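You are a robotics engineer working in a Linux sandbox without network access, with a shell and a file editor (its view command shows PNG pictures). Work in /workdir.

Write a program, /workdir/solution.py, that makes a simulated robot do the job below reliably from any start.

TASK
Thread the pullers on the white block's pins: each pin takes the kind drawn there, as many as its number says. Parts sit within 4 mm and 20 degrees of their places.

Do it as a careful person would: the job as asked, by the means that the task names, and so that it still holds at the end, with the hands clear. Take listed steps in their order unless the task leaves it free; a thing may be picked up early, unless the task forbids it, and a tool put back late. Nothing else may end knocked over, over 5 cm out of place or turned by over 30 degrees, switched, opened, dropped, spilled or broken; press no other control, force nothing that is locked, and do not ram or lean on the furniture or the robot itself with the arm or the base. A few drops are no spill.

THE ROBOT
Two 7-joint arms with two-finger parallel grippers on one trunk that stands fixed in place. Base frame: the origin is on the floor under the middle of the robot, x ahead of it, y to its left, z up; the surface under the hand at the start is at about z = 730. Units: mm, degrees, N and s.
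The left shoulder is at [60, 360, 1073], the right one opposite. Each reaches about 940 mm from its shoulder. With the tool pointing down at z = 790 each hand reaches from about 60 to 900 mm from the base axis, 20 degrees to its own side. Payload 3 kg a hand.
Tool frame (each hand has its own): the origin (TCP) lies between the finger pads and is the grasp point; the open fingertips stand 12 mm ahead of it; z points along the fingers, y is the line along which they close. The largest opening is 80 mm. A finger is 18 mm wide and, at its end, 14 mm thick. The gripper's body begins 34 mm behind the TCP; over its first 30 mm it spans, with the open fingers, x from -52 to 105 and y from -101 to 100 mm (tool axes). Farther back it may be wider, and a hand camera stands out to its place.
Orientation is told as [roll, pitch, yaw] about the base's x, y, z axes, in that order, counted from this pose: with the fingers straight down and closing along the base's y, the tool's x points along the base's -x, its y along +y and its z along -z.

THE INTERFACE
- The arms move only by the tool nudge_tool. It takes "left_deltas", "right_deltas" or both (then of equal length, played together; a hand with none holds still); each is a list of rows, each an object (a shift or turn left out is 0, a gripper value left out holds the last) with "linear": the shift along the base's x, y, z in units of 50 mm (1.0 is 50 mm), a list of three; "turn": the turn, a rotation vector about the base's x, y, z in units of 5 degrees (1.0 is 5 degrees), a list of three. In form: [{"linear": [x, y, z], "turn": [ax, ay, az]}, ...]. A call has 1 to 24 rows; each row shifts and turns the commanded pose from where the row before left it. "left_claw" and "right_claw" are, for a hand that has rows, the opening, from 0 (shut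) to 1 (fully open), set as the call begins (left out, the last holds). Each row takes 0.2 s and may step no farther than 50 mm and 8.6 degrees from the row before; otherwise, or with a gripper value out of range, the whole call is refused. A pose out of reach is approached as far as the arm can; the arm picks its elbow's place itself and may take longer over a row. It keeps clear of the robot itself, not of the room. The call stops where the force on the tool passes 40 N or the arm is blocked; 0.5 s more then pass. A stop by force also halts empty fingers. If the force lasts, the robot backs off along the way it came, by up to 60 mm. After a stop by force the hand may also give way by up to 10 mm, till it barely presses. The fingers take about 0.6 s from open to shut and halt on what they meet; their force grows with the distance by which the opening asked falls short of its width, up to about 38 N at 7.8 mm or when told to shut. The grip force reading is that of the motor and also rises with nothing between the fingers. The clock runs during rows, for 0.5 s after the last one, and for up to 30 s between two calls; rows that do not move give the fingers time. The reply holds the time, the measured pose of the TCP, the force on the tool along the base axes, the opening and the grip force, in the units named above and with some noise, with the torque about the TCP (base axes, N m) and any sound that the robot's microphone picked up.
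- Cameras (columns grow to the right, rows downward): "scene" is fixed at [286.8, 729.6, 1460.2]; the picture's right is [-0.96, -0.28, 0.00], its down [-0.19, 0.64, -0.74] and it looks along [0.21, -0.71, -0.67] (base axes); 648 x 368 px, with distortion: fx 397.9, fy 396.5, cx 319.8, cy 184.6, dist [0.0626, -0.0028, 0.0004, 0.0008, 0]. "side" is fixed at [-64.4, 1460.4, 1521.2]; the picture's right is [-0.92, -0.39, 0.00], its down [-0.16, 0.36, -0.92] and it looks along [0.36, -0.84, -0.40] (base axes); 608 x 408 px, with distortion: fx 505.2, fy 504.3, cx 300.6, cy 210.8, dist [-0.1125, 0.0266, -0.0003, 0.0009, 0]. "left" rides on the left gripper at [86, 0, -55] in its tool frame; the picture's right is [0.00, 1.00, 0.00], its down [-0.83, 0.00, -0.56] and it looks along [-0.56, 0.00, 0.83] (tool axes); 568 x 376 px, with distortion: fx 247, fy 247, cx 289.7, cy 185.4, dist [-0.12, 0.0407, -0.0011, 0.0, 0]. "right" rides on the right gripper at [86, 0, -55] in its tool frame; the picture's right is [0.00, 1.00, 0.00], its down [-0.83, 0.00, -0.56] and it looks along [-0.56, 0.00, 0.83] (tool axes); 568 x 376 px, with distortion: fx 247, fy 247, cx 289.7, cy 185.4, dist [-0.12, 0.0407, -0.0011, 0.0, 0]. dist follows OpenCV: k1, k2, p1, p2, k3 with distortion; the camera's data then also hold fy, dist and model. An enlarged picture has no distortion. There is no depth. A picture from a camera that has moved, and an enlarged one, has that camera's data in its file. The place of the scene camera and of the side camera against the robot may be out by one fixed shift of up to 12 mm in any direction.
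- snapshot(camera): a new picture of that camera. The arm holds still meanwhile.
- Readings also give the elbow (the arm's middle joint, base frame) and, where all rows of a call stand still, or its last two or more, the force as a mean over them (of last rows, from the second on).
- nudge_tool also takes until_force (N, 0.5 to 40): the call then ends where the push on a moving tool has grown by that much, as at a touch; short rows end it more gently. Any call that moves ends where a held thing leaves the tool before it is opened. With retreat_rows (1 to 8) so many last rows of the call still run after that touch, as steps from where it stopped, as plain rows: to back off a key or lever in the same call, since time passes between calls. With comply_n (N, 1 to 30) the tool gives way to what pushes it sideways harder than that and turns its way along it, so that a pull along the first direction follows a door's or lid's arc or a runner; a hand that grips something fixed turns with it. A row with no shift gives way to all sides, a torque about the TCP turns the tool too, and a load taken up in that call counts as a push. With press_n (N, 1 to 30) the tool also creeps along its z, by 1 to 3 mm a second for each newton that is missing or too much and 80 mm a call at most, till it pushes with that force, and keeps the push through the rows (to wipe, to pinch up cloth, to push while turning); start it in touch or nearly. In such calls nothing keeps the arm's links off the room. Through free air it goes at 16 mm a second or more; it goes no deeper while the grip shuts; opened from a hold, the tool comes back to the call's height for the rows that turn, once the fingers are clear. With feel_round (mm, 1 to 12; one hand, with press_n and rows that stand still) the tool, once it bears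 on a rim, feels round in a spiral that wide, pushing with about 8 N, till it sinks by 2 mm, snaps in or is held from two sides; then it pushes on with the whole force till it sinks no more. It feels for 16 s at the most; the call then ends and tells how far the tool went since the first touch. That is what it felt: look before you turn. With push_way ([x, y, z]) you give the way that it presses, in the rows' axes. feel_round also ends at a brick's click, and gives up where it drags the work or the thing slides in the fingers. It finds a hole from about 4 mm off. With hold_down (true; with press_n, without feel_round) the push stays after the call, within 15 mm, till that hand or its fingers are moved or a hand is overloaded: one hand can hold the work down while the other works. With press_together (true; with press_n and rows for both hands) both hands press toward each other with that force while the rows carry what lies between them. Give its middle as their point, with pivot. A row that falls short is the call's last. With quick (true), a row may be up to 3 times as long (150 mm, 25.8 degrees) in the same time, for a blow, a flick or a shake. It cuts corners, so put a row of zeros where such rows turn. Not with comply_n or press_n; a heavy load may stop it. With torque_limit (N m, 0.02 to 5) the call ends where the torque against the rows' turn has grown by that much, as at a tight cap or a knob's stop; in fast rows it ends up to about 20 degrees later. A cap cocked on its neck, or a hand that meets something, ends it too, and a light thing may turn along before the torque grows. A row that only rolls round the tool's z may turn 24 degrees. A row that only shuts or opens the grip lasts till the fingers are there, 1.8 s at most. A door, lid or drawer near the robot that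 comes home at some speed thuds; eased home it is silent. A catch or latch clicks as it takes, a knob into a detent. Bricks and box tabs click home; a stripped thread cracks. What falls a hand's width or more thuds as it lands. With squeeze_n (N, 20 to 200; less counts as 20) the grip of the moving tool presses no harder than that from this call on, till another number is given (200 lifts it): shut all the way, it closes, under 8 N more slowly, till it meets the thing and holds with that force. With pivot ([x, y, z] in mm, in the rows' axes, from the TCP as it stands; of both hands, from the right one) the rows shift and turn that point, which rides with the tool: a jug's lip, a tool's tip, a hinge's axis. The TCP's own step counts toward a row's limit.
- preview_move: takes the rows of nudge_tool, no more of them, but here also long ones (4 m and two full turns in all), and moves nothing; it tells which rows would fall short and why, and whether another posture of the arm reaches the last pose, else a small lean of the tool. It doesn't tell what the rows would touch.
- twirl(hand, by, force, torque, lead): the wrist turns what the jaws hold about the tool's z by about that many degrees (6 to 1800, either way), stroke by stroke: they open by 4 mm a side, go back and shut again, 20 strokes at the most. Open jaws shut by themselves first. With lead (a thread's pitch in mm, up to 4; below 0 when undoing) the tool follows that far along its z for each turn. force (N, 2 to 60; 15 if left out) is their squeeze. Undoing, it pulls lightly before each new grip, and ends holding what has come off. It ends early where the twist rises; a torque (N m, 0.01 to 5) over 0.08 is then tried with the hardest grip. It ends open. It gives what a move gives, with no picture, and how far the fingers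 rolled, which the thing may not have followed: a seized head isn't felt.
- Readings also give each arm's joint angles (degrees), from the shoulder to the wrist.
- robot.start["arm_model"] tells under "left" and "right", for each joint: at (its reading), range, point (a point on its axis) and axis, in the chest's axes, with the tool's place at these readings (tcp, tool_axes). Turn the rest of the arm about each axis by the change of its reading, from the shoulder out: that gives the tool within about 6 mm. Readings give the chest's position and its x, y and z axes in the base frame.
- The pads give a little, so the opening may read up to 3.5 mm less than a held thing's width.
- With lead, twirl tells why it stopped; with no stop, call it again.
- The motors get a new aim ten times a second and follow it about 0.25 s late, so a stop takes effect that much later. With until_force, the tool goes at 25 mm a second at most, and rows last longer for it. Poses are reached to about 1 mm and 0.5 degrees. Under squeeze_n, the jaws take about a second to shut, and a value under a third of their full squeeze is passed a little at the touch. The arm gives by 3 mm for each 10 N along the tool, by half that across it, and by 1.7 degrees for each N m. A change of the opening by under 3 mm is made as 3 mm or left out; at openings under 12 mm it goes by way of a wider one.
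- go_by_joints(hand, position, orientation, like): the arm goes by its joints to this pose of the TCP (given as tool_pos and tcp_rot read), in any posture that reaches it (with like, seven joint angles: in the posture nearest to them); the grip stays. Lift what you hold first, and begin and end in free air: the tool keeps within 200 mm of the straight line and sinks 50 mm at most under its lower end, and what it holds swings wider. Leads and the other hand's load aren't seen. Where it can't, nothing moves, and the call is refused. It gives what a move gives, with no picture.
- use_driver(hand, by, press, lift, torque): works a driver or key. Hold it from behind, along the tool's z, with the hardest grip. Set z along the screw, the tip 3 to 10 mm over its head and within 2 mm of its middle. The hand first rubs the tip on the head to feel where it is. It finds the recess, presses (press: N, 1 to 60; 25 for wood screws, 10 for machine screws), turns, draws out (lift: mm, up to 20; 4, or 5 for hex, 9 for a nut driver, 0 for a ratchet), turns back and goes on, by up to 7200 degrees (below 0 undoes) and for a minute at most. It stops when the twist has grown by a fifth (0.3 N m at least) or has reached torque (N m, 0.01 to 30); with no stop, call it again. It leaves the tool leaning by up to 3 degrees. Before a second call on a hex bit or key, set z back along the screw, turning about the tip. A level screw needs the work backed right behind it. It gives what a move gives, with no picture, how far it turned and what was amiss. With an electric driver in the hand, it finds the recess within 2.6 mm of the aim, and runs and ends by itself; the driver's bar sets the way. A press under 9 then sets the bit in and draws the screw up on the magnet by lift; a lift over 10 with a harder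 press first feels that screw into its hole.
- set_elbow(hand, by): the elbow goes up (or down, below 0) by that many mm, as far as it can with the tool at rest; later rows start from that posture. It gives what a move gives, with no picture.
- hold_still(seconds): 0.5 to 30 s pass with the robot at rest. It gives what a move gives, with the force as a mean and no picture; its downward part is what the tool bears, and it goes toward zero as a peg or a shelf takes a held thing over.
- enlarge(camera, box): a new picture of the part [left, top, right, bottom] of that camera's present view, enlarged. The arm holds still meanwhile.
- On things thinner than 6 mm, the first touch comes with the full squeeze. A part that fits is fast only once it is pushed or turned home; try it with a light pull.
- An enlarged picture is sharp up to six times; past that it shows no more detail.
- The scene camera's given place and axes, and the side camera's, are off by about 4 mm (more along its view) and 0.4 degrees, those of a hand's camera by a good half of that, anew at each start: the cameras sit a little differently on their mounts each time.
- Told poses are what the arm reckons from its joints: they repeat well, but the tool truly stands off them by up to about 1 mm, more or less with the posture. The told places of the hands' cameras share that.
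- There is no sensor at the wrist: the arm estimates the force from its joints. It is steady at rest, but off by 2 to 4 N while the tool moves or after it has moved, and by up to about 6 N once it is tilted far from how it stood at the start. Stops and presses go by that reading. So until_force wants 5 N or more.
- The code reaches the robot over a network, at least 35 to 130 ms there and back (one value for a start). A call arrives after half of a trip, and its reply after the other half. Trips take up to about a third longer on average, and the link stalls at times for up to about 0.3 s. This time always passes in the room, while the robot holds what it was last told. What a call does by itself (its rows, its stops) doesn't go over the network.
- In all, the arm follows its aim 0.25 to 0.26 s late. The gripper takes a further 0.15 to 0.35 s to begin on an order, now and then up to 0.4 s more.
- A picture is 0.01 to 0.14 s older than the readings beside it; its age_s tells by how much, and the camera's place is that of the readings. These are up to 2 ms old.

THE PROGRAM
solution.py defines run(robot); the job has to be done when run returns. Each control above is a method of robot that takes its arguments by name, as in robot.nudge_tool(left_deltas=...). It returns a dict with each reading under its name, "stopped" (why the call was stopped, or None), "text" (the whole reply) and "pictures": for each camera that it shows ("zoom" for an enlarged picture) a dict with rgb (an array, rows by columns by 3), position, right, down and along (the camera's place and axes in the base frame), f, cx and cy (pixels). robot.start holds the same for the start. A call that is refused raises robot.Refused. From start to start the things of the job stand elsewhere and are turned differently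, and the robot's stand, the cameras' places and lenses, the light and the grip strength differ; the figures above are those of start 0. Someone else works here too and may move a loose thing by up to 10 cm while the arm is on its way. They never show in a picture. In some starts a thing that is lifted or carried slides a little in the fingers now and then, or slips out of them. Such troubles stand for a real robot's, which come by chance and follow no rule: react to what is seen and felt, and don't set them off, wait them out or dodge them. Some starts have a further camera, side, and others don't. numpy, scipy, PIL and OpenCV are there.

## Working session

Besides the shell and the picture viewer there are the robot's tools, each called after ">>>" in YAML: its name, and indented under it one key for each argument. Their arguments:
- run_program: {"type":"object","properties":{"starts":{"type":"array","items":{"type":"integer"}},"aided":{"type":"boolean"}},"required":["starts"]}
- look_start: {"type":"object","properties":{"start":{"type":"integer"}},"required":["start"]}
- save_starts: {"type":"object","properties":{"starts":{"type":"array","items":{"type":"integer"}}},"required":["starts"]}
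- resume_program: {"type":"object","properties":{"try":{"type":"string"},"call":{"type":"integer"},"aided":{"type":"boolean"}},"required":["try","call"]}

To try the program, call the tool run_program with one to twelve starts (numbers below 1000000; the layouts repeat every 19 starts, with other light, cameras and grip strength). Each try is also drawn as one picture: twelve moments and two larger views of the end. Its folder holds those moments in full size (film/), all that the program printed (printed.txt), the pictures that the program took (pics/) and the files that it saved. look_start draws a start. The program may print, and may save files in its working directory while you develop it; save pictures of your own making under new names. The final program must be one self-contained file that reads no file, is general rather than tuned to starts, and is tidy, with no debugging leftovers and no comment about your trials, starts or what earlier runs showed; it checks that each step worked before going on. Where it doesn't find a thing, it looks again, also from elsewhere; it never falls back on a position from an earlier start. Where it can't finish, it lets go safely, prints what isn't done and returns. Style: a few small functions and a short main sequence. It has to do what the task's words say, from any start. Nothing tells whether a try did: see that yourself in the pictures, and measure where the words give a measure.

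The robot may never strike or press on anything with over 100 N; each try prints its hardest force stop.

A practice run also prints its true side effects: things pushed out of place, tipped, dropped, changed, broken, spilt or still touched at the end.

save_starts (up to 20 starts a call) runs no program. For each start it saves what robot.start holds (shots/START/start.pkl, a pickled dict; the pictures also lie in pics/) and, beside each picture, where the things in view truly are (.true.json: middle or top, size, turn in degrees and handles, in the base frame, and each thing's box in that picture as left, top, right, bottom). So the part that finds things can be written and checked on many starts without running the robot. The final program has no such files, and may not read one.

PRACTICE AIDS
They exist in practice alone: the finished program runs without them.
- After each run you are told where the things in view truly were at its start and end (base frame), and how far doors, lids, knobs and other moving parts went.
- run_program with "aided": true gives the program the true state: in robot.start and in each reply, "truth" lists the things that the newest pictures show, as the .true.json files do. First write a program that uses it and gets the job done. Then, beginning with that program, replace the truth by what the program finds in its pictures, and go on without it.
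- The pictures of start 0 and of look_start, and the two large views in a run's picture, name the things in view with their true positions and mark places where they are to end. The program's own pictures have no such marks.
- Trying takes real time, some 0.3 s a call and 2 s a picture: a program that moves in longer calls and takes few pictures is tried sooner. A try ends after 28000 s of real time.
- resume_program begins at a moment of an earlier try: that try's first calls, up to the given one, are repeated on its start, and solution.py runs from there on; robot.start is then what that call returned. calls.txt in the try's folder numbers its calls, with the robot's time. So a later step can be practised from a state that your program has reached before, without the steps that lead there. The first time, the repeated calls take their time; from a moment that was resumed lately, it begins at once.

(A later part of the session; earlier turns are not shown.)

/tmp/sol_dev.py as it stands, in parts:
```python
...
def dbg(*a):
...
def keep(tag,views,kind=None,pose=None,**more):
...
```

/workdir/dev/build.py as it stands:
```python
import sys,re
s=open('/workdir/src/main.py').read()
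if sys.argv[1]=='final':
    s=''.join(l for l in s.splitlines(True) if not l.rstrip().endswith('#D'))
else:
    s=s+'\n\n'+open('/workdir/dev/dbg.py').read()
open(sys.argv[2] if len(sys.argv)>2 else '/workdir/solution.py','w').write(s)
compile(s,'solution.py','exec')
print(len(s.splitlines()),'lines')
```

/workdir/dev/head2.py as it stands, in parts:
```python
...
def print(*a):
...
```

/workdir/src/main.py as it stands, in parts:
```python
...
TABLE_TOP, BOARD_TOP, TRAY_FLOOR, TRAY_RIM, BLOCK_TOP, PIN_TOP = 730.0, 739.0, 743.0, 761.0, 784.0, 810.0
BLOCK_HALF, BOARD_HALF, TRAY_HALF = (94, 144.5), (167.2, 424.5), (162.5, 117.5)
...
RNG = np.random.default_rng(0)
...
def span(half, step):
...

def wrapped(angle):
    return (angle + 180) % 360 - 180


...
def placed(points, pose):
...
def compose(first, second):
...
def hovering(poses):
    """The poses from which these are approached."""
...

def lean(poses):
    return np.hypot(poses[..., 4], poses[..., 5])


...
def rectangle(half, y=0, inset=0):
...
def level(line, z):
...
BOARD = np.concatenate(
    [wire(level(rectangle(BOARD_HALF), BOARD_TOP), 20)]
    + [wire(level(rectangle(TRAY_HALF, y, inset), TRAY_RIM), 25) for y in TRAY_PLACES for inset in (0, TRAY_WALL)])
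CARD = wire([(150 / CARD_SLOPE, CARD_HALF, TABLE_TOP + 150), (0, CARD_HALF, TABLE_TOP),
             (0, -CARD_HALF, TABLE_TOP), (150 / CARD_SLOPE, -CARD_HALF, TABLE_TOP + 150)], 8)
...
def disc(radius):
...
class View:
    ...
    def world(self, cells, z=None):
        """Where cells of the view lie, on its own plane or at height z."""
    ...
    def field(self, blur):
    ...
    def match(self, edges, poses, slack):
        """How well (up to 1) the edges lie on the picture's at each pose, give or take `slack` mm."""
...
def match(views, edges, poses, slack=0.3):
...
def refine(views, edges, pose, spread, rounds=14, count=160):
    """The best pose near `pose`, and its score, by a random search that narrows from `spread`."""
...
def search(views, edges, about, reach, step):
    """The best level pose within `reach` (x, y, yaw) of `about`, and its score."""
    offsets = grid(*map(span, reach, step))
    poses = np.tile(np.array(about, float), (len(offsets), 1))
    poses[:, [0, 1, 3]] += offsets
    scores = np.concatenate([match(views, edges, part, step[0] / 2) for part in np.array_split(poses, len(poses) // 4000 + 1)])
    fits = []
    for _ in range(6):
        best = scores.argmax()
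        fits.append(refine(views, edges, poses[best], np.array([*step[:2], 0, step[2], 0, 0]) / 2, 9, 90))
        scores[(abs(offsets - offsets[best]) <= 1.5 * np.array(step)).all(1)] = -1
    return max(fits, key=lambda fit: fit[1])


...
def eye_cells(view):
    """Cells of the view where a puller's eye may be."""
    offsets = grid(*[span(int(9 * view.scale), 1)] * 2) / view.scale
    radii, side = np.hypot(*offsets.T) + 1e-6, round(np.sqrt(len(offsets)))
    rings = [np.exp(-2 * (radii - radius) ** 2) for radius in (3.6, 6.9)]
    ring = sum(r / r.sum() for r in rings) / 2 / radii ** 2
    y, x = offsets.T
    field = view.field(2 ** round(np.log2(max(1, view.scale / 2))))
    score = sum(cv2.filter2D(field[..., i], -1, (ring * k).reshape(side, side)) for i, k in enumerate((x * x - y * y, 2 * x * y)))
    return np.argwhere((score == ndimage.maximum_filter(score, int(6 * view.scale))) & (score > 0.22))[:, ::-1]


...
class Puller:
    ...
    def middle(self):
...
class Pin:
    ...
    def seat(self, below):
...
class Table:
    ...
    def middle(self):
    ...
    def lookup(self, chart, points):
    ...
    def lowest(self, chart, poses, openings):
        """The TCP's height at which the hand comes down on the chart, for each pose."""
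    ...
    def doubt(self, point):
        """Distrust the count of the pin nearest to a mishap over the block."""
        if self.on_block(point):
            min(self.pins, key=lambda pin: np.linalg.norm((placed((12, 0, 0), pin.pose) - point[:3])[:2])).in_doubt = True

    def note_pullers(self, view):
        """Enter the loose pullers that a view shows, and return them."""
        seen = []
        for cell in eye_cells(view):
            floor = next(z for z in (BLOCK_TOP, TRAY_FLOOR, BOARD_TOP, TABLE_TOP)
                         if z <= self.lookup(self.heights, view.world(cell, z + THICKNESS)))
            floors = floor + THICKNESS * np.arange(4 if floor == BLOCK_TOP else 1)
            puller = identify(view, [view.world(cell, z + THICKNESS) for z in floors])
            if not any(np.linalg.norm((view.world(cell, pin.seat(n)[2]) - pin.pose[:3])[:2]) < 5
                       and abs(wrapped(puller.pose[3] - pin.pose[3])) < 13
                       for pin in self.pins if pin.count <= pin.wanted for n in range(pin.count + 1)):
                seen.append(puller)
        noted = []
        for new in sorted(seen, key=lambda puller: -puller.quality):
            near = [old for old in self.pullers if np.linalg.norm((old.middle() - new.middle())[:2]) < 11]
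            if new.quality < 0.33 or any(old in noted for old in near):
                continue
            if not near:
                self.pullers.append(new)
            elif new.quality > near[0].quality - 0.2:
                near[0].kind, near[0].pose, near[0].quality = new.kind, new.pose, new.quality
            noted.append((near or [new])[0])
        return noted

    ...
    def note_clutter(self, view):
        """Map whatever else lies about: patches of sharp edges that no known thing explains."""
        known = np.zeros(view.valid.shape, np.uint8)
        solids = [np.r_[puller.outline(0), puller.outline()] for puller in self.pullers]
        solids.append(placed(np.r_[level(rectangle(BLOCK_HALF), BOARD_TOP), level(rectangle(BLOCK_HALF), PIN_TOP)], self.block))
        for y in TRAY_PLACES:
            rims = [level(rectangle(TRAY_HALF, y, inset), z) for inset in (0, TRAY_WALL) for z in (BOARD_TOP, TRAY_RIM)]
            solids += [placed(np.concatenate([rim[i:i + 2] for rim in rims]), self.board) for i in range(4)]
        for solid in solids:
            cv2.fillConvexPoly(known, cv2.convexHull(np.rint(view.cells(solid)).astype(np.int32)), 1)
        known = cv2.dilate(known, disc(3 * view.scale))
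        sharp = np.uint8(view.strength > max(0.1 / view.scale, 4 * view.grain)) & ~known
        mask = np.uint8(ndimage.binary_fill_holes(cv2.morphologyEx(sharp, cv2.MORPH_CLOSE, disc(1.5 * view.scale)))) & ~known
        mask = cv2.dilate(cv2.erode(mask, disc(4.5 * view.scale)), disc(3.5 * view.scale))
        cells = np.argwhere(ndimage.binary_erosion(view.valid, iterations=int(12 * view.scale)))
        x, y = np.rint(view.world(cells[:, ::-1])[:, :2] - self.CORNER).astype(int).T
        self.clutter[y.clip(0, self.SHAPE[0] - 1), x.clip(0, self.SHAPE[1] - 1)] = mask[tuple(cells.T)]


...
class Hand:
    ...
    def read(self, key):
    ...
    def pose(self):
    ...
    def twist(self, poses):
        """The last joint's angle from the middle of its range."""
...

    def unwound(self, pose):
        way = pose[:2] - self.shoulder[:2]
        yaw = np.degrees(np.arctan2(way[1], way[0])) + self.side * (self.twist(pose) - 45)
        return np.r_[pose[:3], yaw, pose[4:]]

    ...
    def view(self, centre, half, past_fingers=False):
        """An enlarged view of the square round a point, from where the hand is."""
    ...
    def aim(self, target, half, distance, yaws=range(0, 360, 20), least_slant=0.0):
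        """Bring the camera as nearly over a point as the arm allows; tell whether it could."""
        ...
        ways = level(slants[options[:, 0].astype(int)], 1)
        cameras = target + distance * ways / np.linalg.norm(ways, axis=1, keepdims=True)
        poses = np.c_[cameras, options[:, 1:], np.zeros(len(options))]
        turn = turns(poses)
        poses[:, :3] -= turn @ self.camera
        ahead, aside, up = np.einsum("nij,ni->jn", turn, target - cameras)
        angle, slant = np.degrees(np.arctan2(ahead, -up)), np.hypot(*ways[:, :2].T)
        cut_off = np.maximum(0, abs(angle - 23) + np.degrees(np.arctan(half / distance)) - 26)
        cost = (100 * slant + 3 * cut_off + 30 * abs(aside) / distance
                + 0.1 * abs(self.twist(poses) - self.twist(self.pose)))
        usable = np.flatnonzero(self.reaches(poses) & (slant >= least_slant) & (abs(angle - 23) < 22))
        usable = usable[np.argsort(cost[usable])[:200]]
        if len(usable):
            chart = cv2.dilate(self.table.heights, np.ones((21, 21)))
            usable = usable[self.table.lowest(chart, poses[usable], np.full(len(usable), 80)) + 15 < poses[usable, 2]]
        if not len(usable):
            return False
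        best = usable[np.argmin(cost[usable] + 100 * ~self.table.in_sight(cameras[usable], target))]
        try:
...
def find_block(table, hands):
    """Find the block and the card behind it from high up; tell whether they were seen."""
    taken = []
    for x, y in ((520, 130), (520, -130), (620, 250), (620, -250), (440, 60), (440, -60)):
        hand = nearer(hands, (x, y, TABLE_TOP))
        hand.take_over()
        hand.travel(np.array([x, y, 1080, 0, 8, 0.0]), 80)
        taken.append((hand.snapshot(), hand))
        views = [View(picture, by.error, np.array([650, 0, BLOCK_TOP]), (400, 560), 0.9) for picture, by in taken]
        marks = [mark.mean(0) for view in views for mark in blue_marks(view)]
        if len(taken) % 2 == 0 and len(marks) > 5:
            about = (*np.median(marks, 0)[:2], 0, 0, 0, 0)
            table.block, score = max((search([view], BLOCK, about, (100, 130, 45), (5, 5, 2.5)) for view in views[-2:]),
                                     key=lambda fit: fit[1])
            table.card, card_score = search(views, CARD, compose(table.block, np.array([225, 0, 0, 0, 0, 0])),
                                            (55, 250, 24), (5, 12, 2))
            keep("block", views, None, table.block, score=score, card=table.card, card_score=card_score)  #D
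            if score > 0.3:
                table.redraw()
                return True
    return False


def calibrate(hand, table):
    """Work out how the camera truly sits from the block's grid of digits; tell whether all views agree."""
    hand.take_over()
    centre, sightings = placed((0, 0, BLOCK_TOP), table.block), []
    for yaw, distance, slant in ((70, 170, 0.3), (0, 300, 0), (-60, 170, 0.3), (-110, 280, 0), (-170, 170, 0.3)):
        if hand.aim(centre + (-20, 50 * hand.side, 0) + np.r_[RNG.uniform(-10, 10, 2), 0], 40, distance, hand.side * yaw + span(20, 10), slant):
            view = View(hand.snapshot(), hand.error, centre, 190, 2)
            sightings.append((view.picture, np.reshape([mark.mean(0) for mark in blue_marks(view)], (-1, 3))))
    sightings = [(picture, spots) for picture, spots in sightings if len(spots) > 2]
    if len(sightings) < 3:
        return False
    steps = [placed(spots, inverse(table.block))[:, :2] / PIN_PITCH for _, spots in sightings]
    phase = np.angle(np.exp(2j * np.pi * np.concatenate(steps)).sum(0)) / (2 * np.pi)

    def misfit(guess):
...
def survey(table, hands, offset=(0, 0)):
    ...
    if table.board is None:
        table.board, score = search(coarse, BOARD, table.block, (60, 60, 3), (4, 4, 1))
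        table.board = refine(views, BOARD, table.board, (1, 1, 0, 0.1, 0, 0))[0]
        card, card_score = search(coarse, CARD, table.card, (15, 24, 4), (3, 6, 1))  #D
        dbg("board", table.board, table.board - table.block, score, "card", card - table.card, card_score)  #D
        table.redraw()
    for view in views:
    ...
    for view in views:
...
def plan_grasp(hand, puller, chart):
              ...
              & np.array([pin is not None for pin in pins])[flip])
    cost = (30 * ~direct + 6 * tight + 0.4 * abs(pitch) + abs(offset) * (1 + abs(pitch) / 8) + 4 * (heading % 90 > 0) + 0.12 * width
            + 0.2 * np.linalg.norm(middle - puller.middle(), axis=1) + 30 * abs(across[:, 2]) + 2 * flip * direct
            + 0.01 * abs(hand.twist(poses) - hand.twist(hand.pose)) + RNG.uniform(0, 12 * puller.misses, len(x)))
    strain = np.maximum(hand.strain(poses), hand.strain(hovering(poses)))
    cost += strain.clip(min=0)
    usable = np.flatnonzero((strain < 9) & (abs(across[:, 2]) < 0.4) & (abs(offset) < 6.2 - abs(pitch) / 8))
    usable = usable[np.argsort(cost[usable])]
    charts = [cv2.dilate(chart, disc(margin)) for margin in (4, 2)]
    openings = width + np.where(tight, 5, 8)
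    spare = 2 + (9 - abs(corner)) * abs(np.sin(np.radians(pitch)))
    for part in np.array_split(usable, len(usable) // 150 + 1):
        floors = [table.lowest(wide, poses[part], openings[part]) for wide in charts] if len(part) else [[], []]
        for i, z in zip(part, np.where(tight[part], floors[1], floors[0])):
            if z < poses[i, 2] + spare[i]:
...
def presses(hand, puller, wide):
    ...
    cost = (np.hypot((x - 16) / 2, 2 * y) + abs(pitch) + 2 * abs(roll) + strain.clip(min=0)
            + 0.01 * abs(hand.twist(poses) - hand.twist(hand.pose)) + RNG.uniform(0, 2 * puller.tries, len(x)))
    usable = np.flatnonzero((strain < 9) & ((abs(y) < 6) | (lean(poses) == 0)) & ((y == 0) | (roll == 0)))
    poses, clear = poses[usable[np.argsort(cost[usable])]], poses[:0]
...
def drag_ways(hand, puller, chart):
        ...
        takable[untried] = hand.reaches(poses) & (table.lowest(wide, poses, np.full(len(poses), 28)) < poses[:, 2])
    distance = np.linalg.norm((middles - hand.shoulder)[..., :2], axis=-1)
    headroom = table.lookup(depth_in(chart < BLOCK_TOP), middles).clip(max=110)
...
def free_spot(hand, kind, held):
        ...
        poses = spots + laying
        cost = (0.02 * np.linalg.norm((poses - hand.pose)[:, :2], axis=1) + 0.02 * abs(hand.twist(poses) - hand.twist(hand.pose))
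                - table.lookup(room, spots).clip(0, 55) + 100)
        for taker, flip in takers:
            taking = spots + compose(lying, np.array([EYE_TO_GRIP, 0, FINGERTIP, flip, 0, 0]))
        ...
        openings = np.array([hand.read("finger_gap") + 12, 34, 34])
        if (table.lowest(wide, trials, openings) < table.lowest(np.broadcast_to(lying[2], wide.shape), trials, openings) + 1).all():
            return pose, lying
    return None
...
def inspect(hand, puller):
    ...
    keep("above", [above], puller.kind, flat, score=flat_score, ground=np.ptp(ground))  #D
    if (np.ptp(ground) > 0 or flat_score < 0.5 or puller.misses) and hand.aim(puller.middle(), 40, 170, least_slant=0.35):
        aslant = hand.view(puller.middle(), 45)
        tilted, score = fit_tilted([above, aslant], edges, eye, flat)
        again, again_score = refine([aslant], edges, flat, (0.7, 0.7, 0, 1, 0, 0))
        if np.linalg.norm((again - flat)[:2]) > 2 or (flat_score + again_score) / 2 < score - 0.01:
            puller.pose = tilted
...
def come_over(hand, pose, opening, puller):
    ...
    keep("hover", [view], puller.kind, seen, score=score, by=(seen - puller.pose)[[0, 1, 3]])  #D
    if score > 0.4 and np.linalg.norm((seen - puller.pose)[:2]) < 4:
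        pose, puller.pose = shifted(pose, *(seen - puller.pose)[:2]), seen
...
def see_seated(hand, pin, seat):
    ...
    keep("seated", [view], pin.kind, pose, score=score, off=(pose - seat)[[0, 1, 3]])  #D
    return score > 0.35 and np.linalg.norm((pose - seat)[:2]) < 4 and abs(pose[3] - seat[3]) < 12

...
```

```bash
cd /workdir; cp src/main.py /tmp/main_pre019.py; python3 - <<'EOF'
p='src/main.py'; s=open(p).read()
def R(a,b):
    global s
    assert s.count(a)==1,(s.count(a),a)
    s=s.replace(a,b)
R("""    scores = np.concatenate([match(views, edges, part, step[0] / 2) for part in np.array_split(poses, len(poses) // 4000 + 1)])
""","""    scores = np.concatenate([match(views, edges, part, step[0] / 2) for part in batches(poses, 4000)])
""")
R("""def wrapped(angle):""","""def batches(items, most):
    return [items[first:first + most] for first in range(0, len(items), most)]


def wrapped(angle):""")
R("""    score = sum(cv2.filter2D(field[..., i], -1, (ring * k).reshape(side, side)) for i, k in enumerate((x * x - y * y, 2 * x * y)))
""","""    score = sum(cv2.filter2D(field[..., channel], -1, (ring * weight).reshape(side, side))
                for channel, weight in enumerate((x * x - y * y, 2 * x * y)))
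""")
R("""            min(self.pins, key=lambda pin: np.linalg.norm((placed((12, 0, 0), pin.pose) - point[:3])[:2])).in_doubt = True
""","""            nearest = min(self.pins, key=lambda pin: distance_apart(placed((12, 0, 0), pin.pose), point))
            nearest.in_doubt = True
""")
R("""def lean(poses):""","""def distance_apart(one, other):
    \"\"\"The level distance between points or poses.\"\"\"
    return np.linalg.norm(one[..., :2] - other[..., :2], axis=-1)


def lean(poses):""")
R("""        solids.append(placed(np.r_[level(rectangle(BLOCK_HALF), BOARD_TOP), level(rectangle(BLOCK_HALF), PIN_TOP)], self.block))
""","""        block = np.concatenate([level(rectangle(BLOCK_HALF), z) for z in (BOARD_TOP, PIN_TOP)])
        solids.append(placed(block, self.block))
""")
R("""        mask = np.uint8(ndimage.binary_fill_holes(cv2.morphologyEx(sharp, cv2.MORPH_CLOSE, disc(1.5 * view.scale)))) & ~known
""","""        joined = cv2.morphologyEx(sharp, cv2.MORPH_CLOSE, disc(1.5 * view.scale))
        mask = np.uint8(ndimage.binary_fill_holes(joined)) & ~known
""")
R("""        if hand.aim(centre + (-20, 50 * hand.side, 0) + np.r_[RNG.uniform(-10, 10, 2), 0], 40, distance, hand.side * yaw + span(20, 10), slant):
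""","""        target = centre + (-20, 50 * hand.side, 0) + np.r_[RNG.uniform(-10, 10, 2), 0]
        if hand.aim(target, 40, distance, hand.side * yaw + span(20, 10), slant):
""")
R("""    cost = (30 * ~direct + 6 * tight + 0.4 * abs(pitch) + abs(offset) * (1 + abs(pitch) / 8) + 4 * (heading % 90 > 0) + 0.12 * width
            + 0.2 * np.linalg.norm(middle - puller.middle(), axis=1) + 30 * abs(across[:, 2]) + 2 * flip * direct
            + 0.01 * abs(hand.twist(poses) - hand.twist(hand.pose)) + RNG.uniform(0, 12 * puller.misses, len(x)))
    strain = np.maximum(hand.strain(poses), hand.strain(hovering(poses)))
    cost += strain.clip(min=0)
""","""    strain = np.maximum(hand.strain(poses), hand.strain(hovering(poses)))
    cost = (30 * ~direct + 2 * flip * direct + 6 * tight + 0.4 * abs(pitch) + abs(offset) * (1 + abs(pitch) / 8)
            + 4 * (heading % 90 > 0) + 0.12 * width + 30 * abs(across[:, 2])
            + 0.2 * np.linalg.norm(middle - puller.middle(), axis=1) + strain.clip(min=0)
            + 0.01 * hand.turn_to(poses) + RNG.uniform(0, 12 * puller.misses, len(x)))
""")
R("""    def unwound(self, pose):""","""    def turn_to(self, poses):
        return abs(self.twist(poses) - self.twist(self.pose))

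    def unwound(self, pose):""")
R("""        cost = (100 * slant + 3 * cut_off + 30 * abs(aside) / distance
                + 0.1 * abs(self.twist(poses) - self.twist(self.pose)))
""","""        cost = 100 * slant + 3 * cut_off + 30 * abs(aside) / distance + 0.1 * self.turn_to(poses)
""")
R("""            + 0.01 * abs(hand.twist(poses) - hand.twist(hand.pose)) + RNG.uniform(0, 2 * puller.tries, len(x)))
""","""            + 0.01 * hand.turn_to(poses) + RNG.uniform(0, 2 * puller.tries, len(x)))
""")
R("""        cost = (0.02 * np.linalg.norm((poses - hand.pose)[:, :2], axis=1) + 0.02 * abs(hand.twist(poses) - hand.twist(hand.pose))
                - table.lookup(room, spots).clip(0, 55) + 100)
""","""        effort = distance_apart(poses, hand.pose) + hand.turn_to(poses)
        cost = 100 + 0.02 * effort - table.lookup(room, spots).clip(0, 55)
""")
R("""        if (table.lowest(wide, trials, openings) < table.lowest(np.broadcast_to(lying[2], wide.shape), trials, openings) + 1).all():
""","""        bare = np.broadcast_to(lying[2], wide.shape)
        if (table.lowest(wide, trials, openings) < table.lowest(bare, trials, openings) + 1).all():
""")
R("""    if (np.ptp(ground) > 0 or flat_score < 0.5 or puller.misses) and hand.aim(puller.middle(), 40, 170, least_slant=0.35):
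""","""    may_lean = np.ptp(ground) > 0 or flat_score < 0.5 or puller.misses
    if may_lean and hand.aim(puller.middle(), 40, 170, least_slant=0.35):
""")
R("""    for part in np.array_split(usable, len(usable) // 150 + 1):
        floors = [table.lowest(wide, poses[part], openings[part]) for wide in charts] if len(part) else [[], []]
""","""    for part in batches(usable, 150):
        floors = [table.lowest(wide, poses[part], openings[part]) for wide in charts]
""")
R("np.linalg.norm((view.world(cell, pin.seat(n)[2]) - pin.pose[:3])[:2]) < 5","distance_apart(view.world(cell, pin.seat(n)[2]), pin.pose) < 5")
R("np.linalg.norm((old.middle() - new.middle())[:2]) < 11","distance_apart(old.middle(), new.middle()) < 11")
R("np.linalg.norm((middles - hand.shoulder)[..., :2], axis=-1)","distance_apart(middles, hand.shoulder)")
R("if np.linalg.norm((again - flat)[:2]) > 2 or","if distance_apart(again, flat) > 2 or")
R("np.linalg.norm((seen - puller.pose)[:2]) < 4","distance_apart(seen, puller.pose) < 4")
R("np.linalg.norm((pose - seat)[:2]) < 4","distance_apart(pose, seat) < 4")
open(p,'w').write(s)
EOF
awk 'length>120 && !/#D$/ {print FILENAME":"NR": "length}' src/main.py
python3 dev/build.py final /tmp/final.py; python3 - <<'EOF'
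import ast,re
s=open('/tmp/final.py').read(); t=ast.parse(s)
names=set()
for n in ast.walk(t):
    if isinstance(n,(ast.FunctionDef,ast.ClassDef)): names.add(n.name)
    if isinstance(n,ast.Name) and isinstance(n.ctx,ast.Store): names.add(n.id)
    if isinstance(n,ast.Attribute) and isinstance(n.ctx,ast.Store): names.add(n.attr)
print([n for n in names if len(re.findall(r'\b'+n+r'\b',s))<2])
for f in ast.walk(t):
    if isinstance(f,ast.FunctionDef):
        st={n.id for n in ast.walk(f) if isinstance(n,ast.Name) and isinstance(n.ctx,ast.Store)}|{a.arg for a in f.args.args}
        ld={n.id for n in ast.walk(f) if isinstance(n,ast.Name) and isinstance(n.ctx,ast.Load)}
        u=st-ld-{'_','self'}
        if u: print(f.name,u)
        if f.end_lineno-f.lineno>27: print('long',f.name,f.end_lineno-f.lineno)
EOF
grep -n "dbg\|keep(\|dump\|truth" /tmp/final.py
```

```text
1330 lines
['run', 'card_score']
find_block {'card_score'}
long calibrate 30
survey {'score'}
long plan_grasp 31
long free_spot 29
```

```bash
cd /workdir; python3 - <<'EOF'
p='src/main.py'; s=open(p).read()
def R(a,b):
    global s
    assert s.count(a)==1,(s.count(a),a)
    s=s.replace(a,b)
R("""            table.card, card_score = search(views, CARD, compose(table.block, np.array([225, 0, 0, 0, 0, 0])),
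                                            (55, 250, 24), (5, 12, 2))
            keep("block", views, None, table.block, score=score, card=table.card, card_score=card_score)  #D
""","""            behind = compose(table.block, np.array([225, 0, 0, 0, 0, 0]))
            table.card = search(views, CARD, behind, (55, 250, 24), (5, 12, 2))[0]
            keep("block", views, None, table.block, score=score, card=table.card)  #D
""")
R("""        table.board, score = search(coarse, BOARD, table.block, (60, 60, 3), (4, 4, 1))
        table.board = refine(views, BOARD, table.board, (1, 1, 0, 0.1, 0, 0))[0]
        card, card_score = search(coarse, CARD, table.card, (15, 24, 4), (3, 6, 1))  #D
        dbg("board", table.board, table.board - table.block, score, "card", card - table.card, card_score)  #D
""","""        rough = search(coarse, BOARD, table.block, (60, 60, 3), (4, 4, 1))[0]
        table.board = refine(views, BOARD, rough, (1, 1, 0, 0.1, 0, 0))[0]
        dbg("board", table.board, table.board - table.block)  #D
""")
open(p,'w').write(s)
EOF
export OMP_NUM_THREADS=1; cat dev/mc.py | head -40; timeout 300 python3 dev/mc.py 18 120 12; timeout 200 python3 /tmp/t8.py 18 123; python3 dev/build.py dev; cp src/main.py /tmp/main_019.py
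```

```text
import sys; sys.path.insert(0,'/workdir/dev')
from lib import *
import time
def solve(t,hands,p,verbose=False):
    for k in range(6):
        chart=t.obstacles(but=p); hand=nearer(hands,p.middle()); p.tries=k+1
        g=min(filter(None,(plan_grasp(h,p,chart) for h in (hand,hand.other))),key=lambda g:g.cost,default=None)
        if g and (g.cost<=50 or k>=2 or lean(p.pose)>0): return k,g
        d=plan_drag(hand,p,chart) or plan_drag(hand.other,p,chart)
        if verbose: print(p.pose,g and g.cost,d)
        if not d: return k,g
        p.pose=shifted(p.pose,*d[1][:2])
        fl=t.lookup(t.heights,p.outline())
        if np.ptp(fl)==0: p.pose[2]=fl[0]; p.pose[4:]=0
    return 6,None
if __name__=='__main__':
    n,s,N=map(int,sys.argv[1:4])
    t,hands=table_of(n,s); t.clutter[:]=0
    if s==11: t.card=np.array([880,-36,0,0.5,0,0.]); t.redraw()
    if s==15:
        p=Puller('ribbed',np.array([818.0,122.5,740.3,309.5,15.1,-17.3])); t.pullers=[p]; t0=time.process_time(); print(solve(t,hands,p,True)[0],time.process_time()-t0)
    rng=np.random.default_rng(s); res=[]
    while len(res)<N:
        side=rng.random()
        x=rng.uniform(60,205) if side<.6 else rng.uniform(-235,205)
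        p=Puller(list(FLANKS)[rng.integers(3)],np.array([0,0,0,rng.uniform(0,360),0,0.]))
        p.pose[:2]=t.block[:2]+(x,rng.uniform(-470,470))-p.middle()[:2]
        fl=t.lookup(t.heights,p.outline())
        if np.ptp(fl)>0 or fl[0]>745: continue
        if min(np.linalg.norm((p.middle()-h.shoulder)[:2]) for h in hands)>822: continue
        p.pose[2]=fl[0]; t.pullers=[p]; m=p.middle()-t.block[:3]; yaw=p.pose[3]
        k,g=solve(t,hands,p); res.append((k,g is not None))
        if g is None: print('FAIL',p.kind,m,round(yaw),'drags',k,'ends',(p.middle()-t.block[:3])[:2])
    print(s,t.block[:2],'drags',np.bincount([k for k,_ in res]),'ok',sum(o for _,o in res),'of',N)
120 [588.63  25.49] drags [12] ok 12 of 12
123 20 20 11.4 minq [0.59 0.6  0.6 ] extra [] gone []
1426 lines
```

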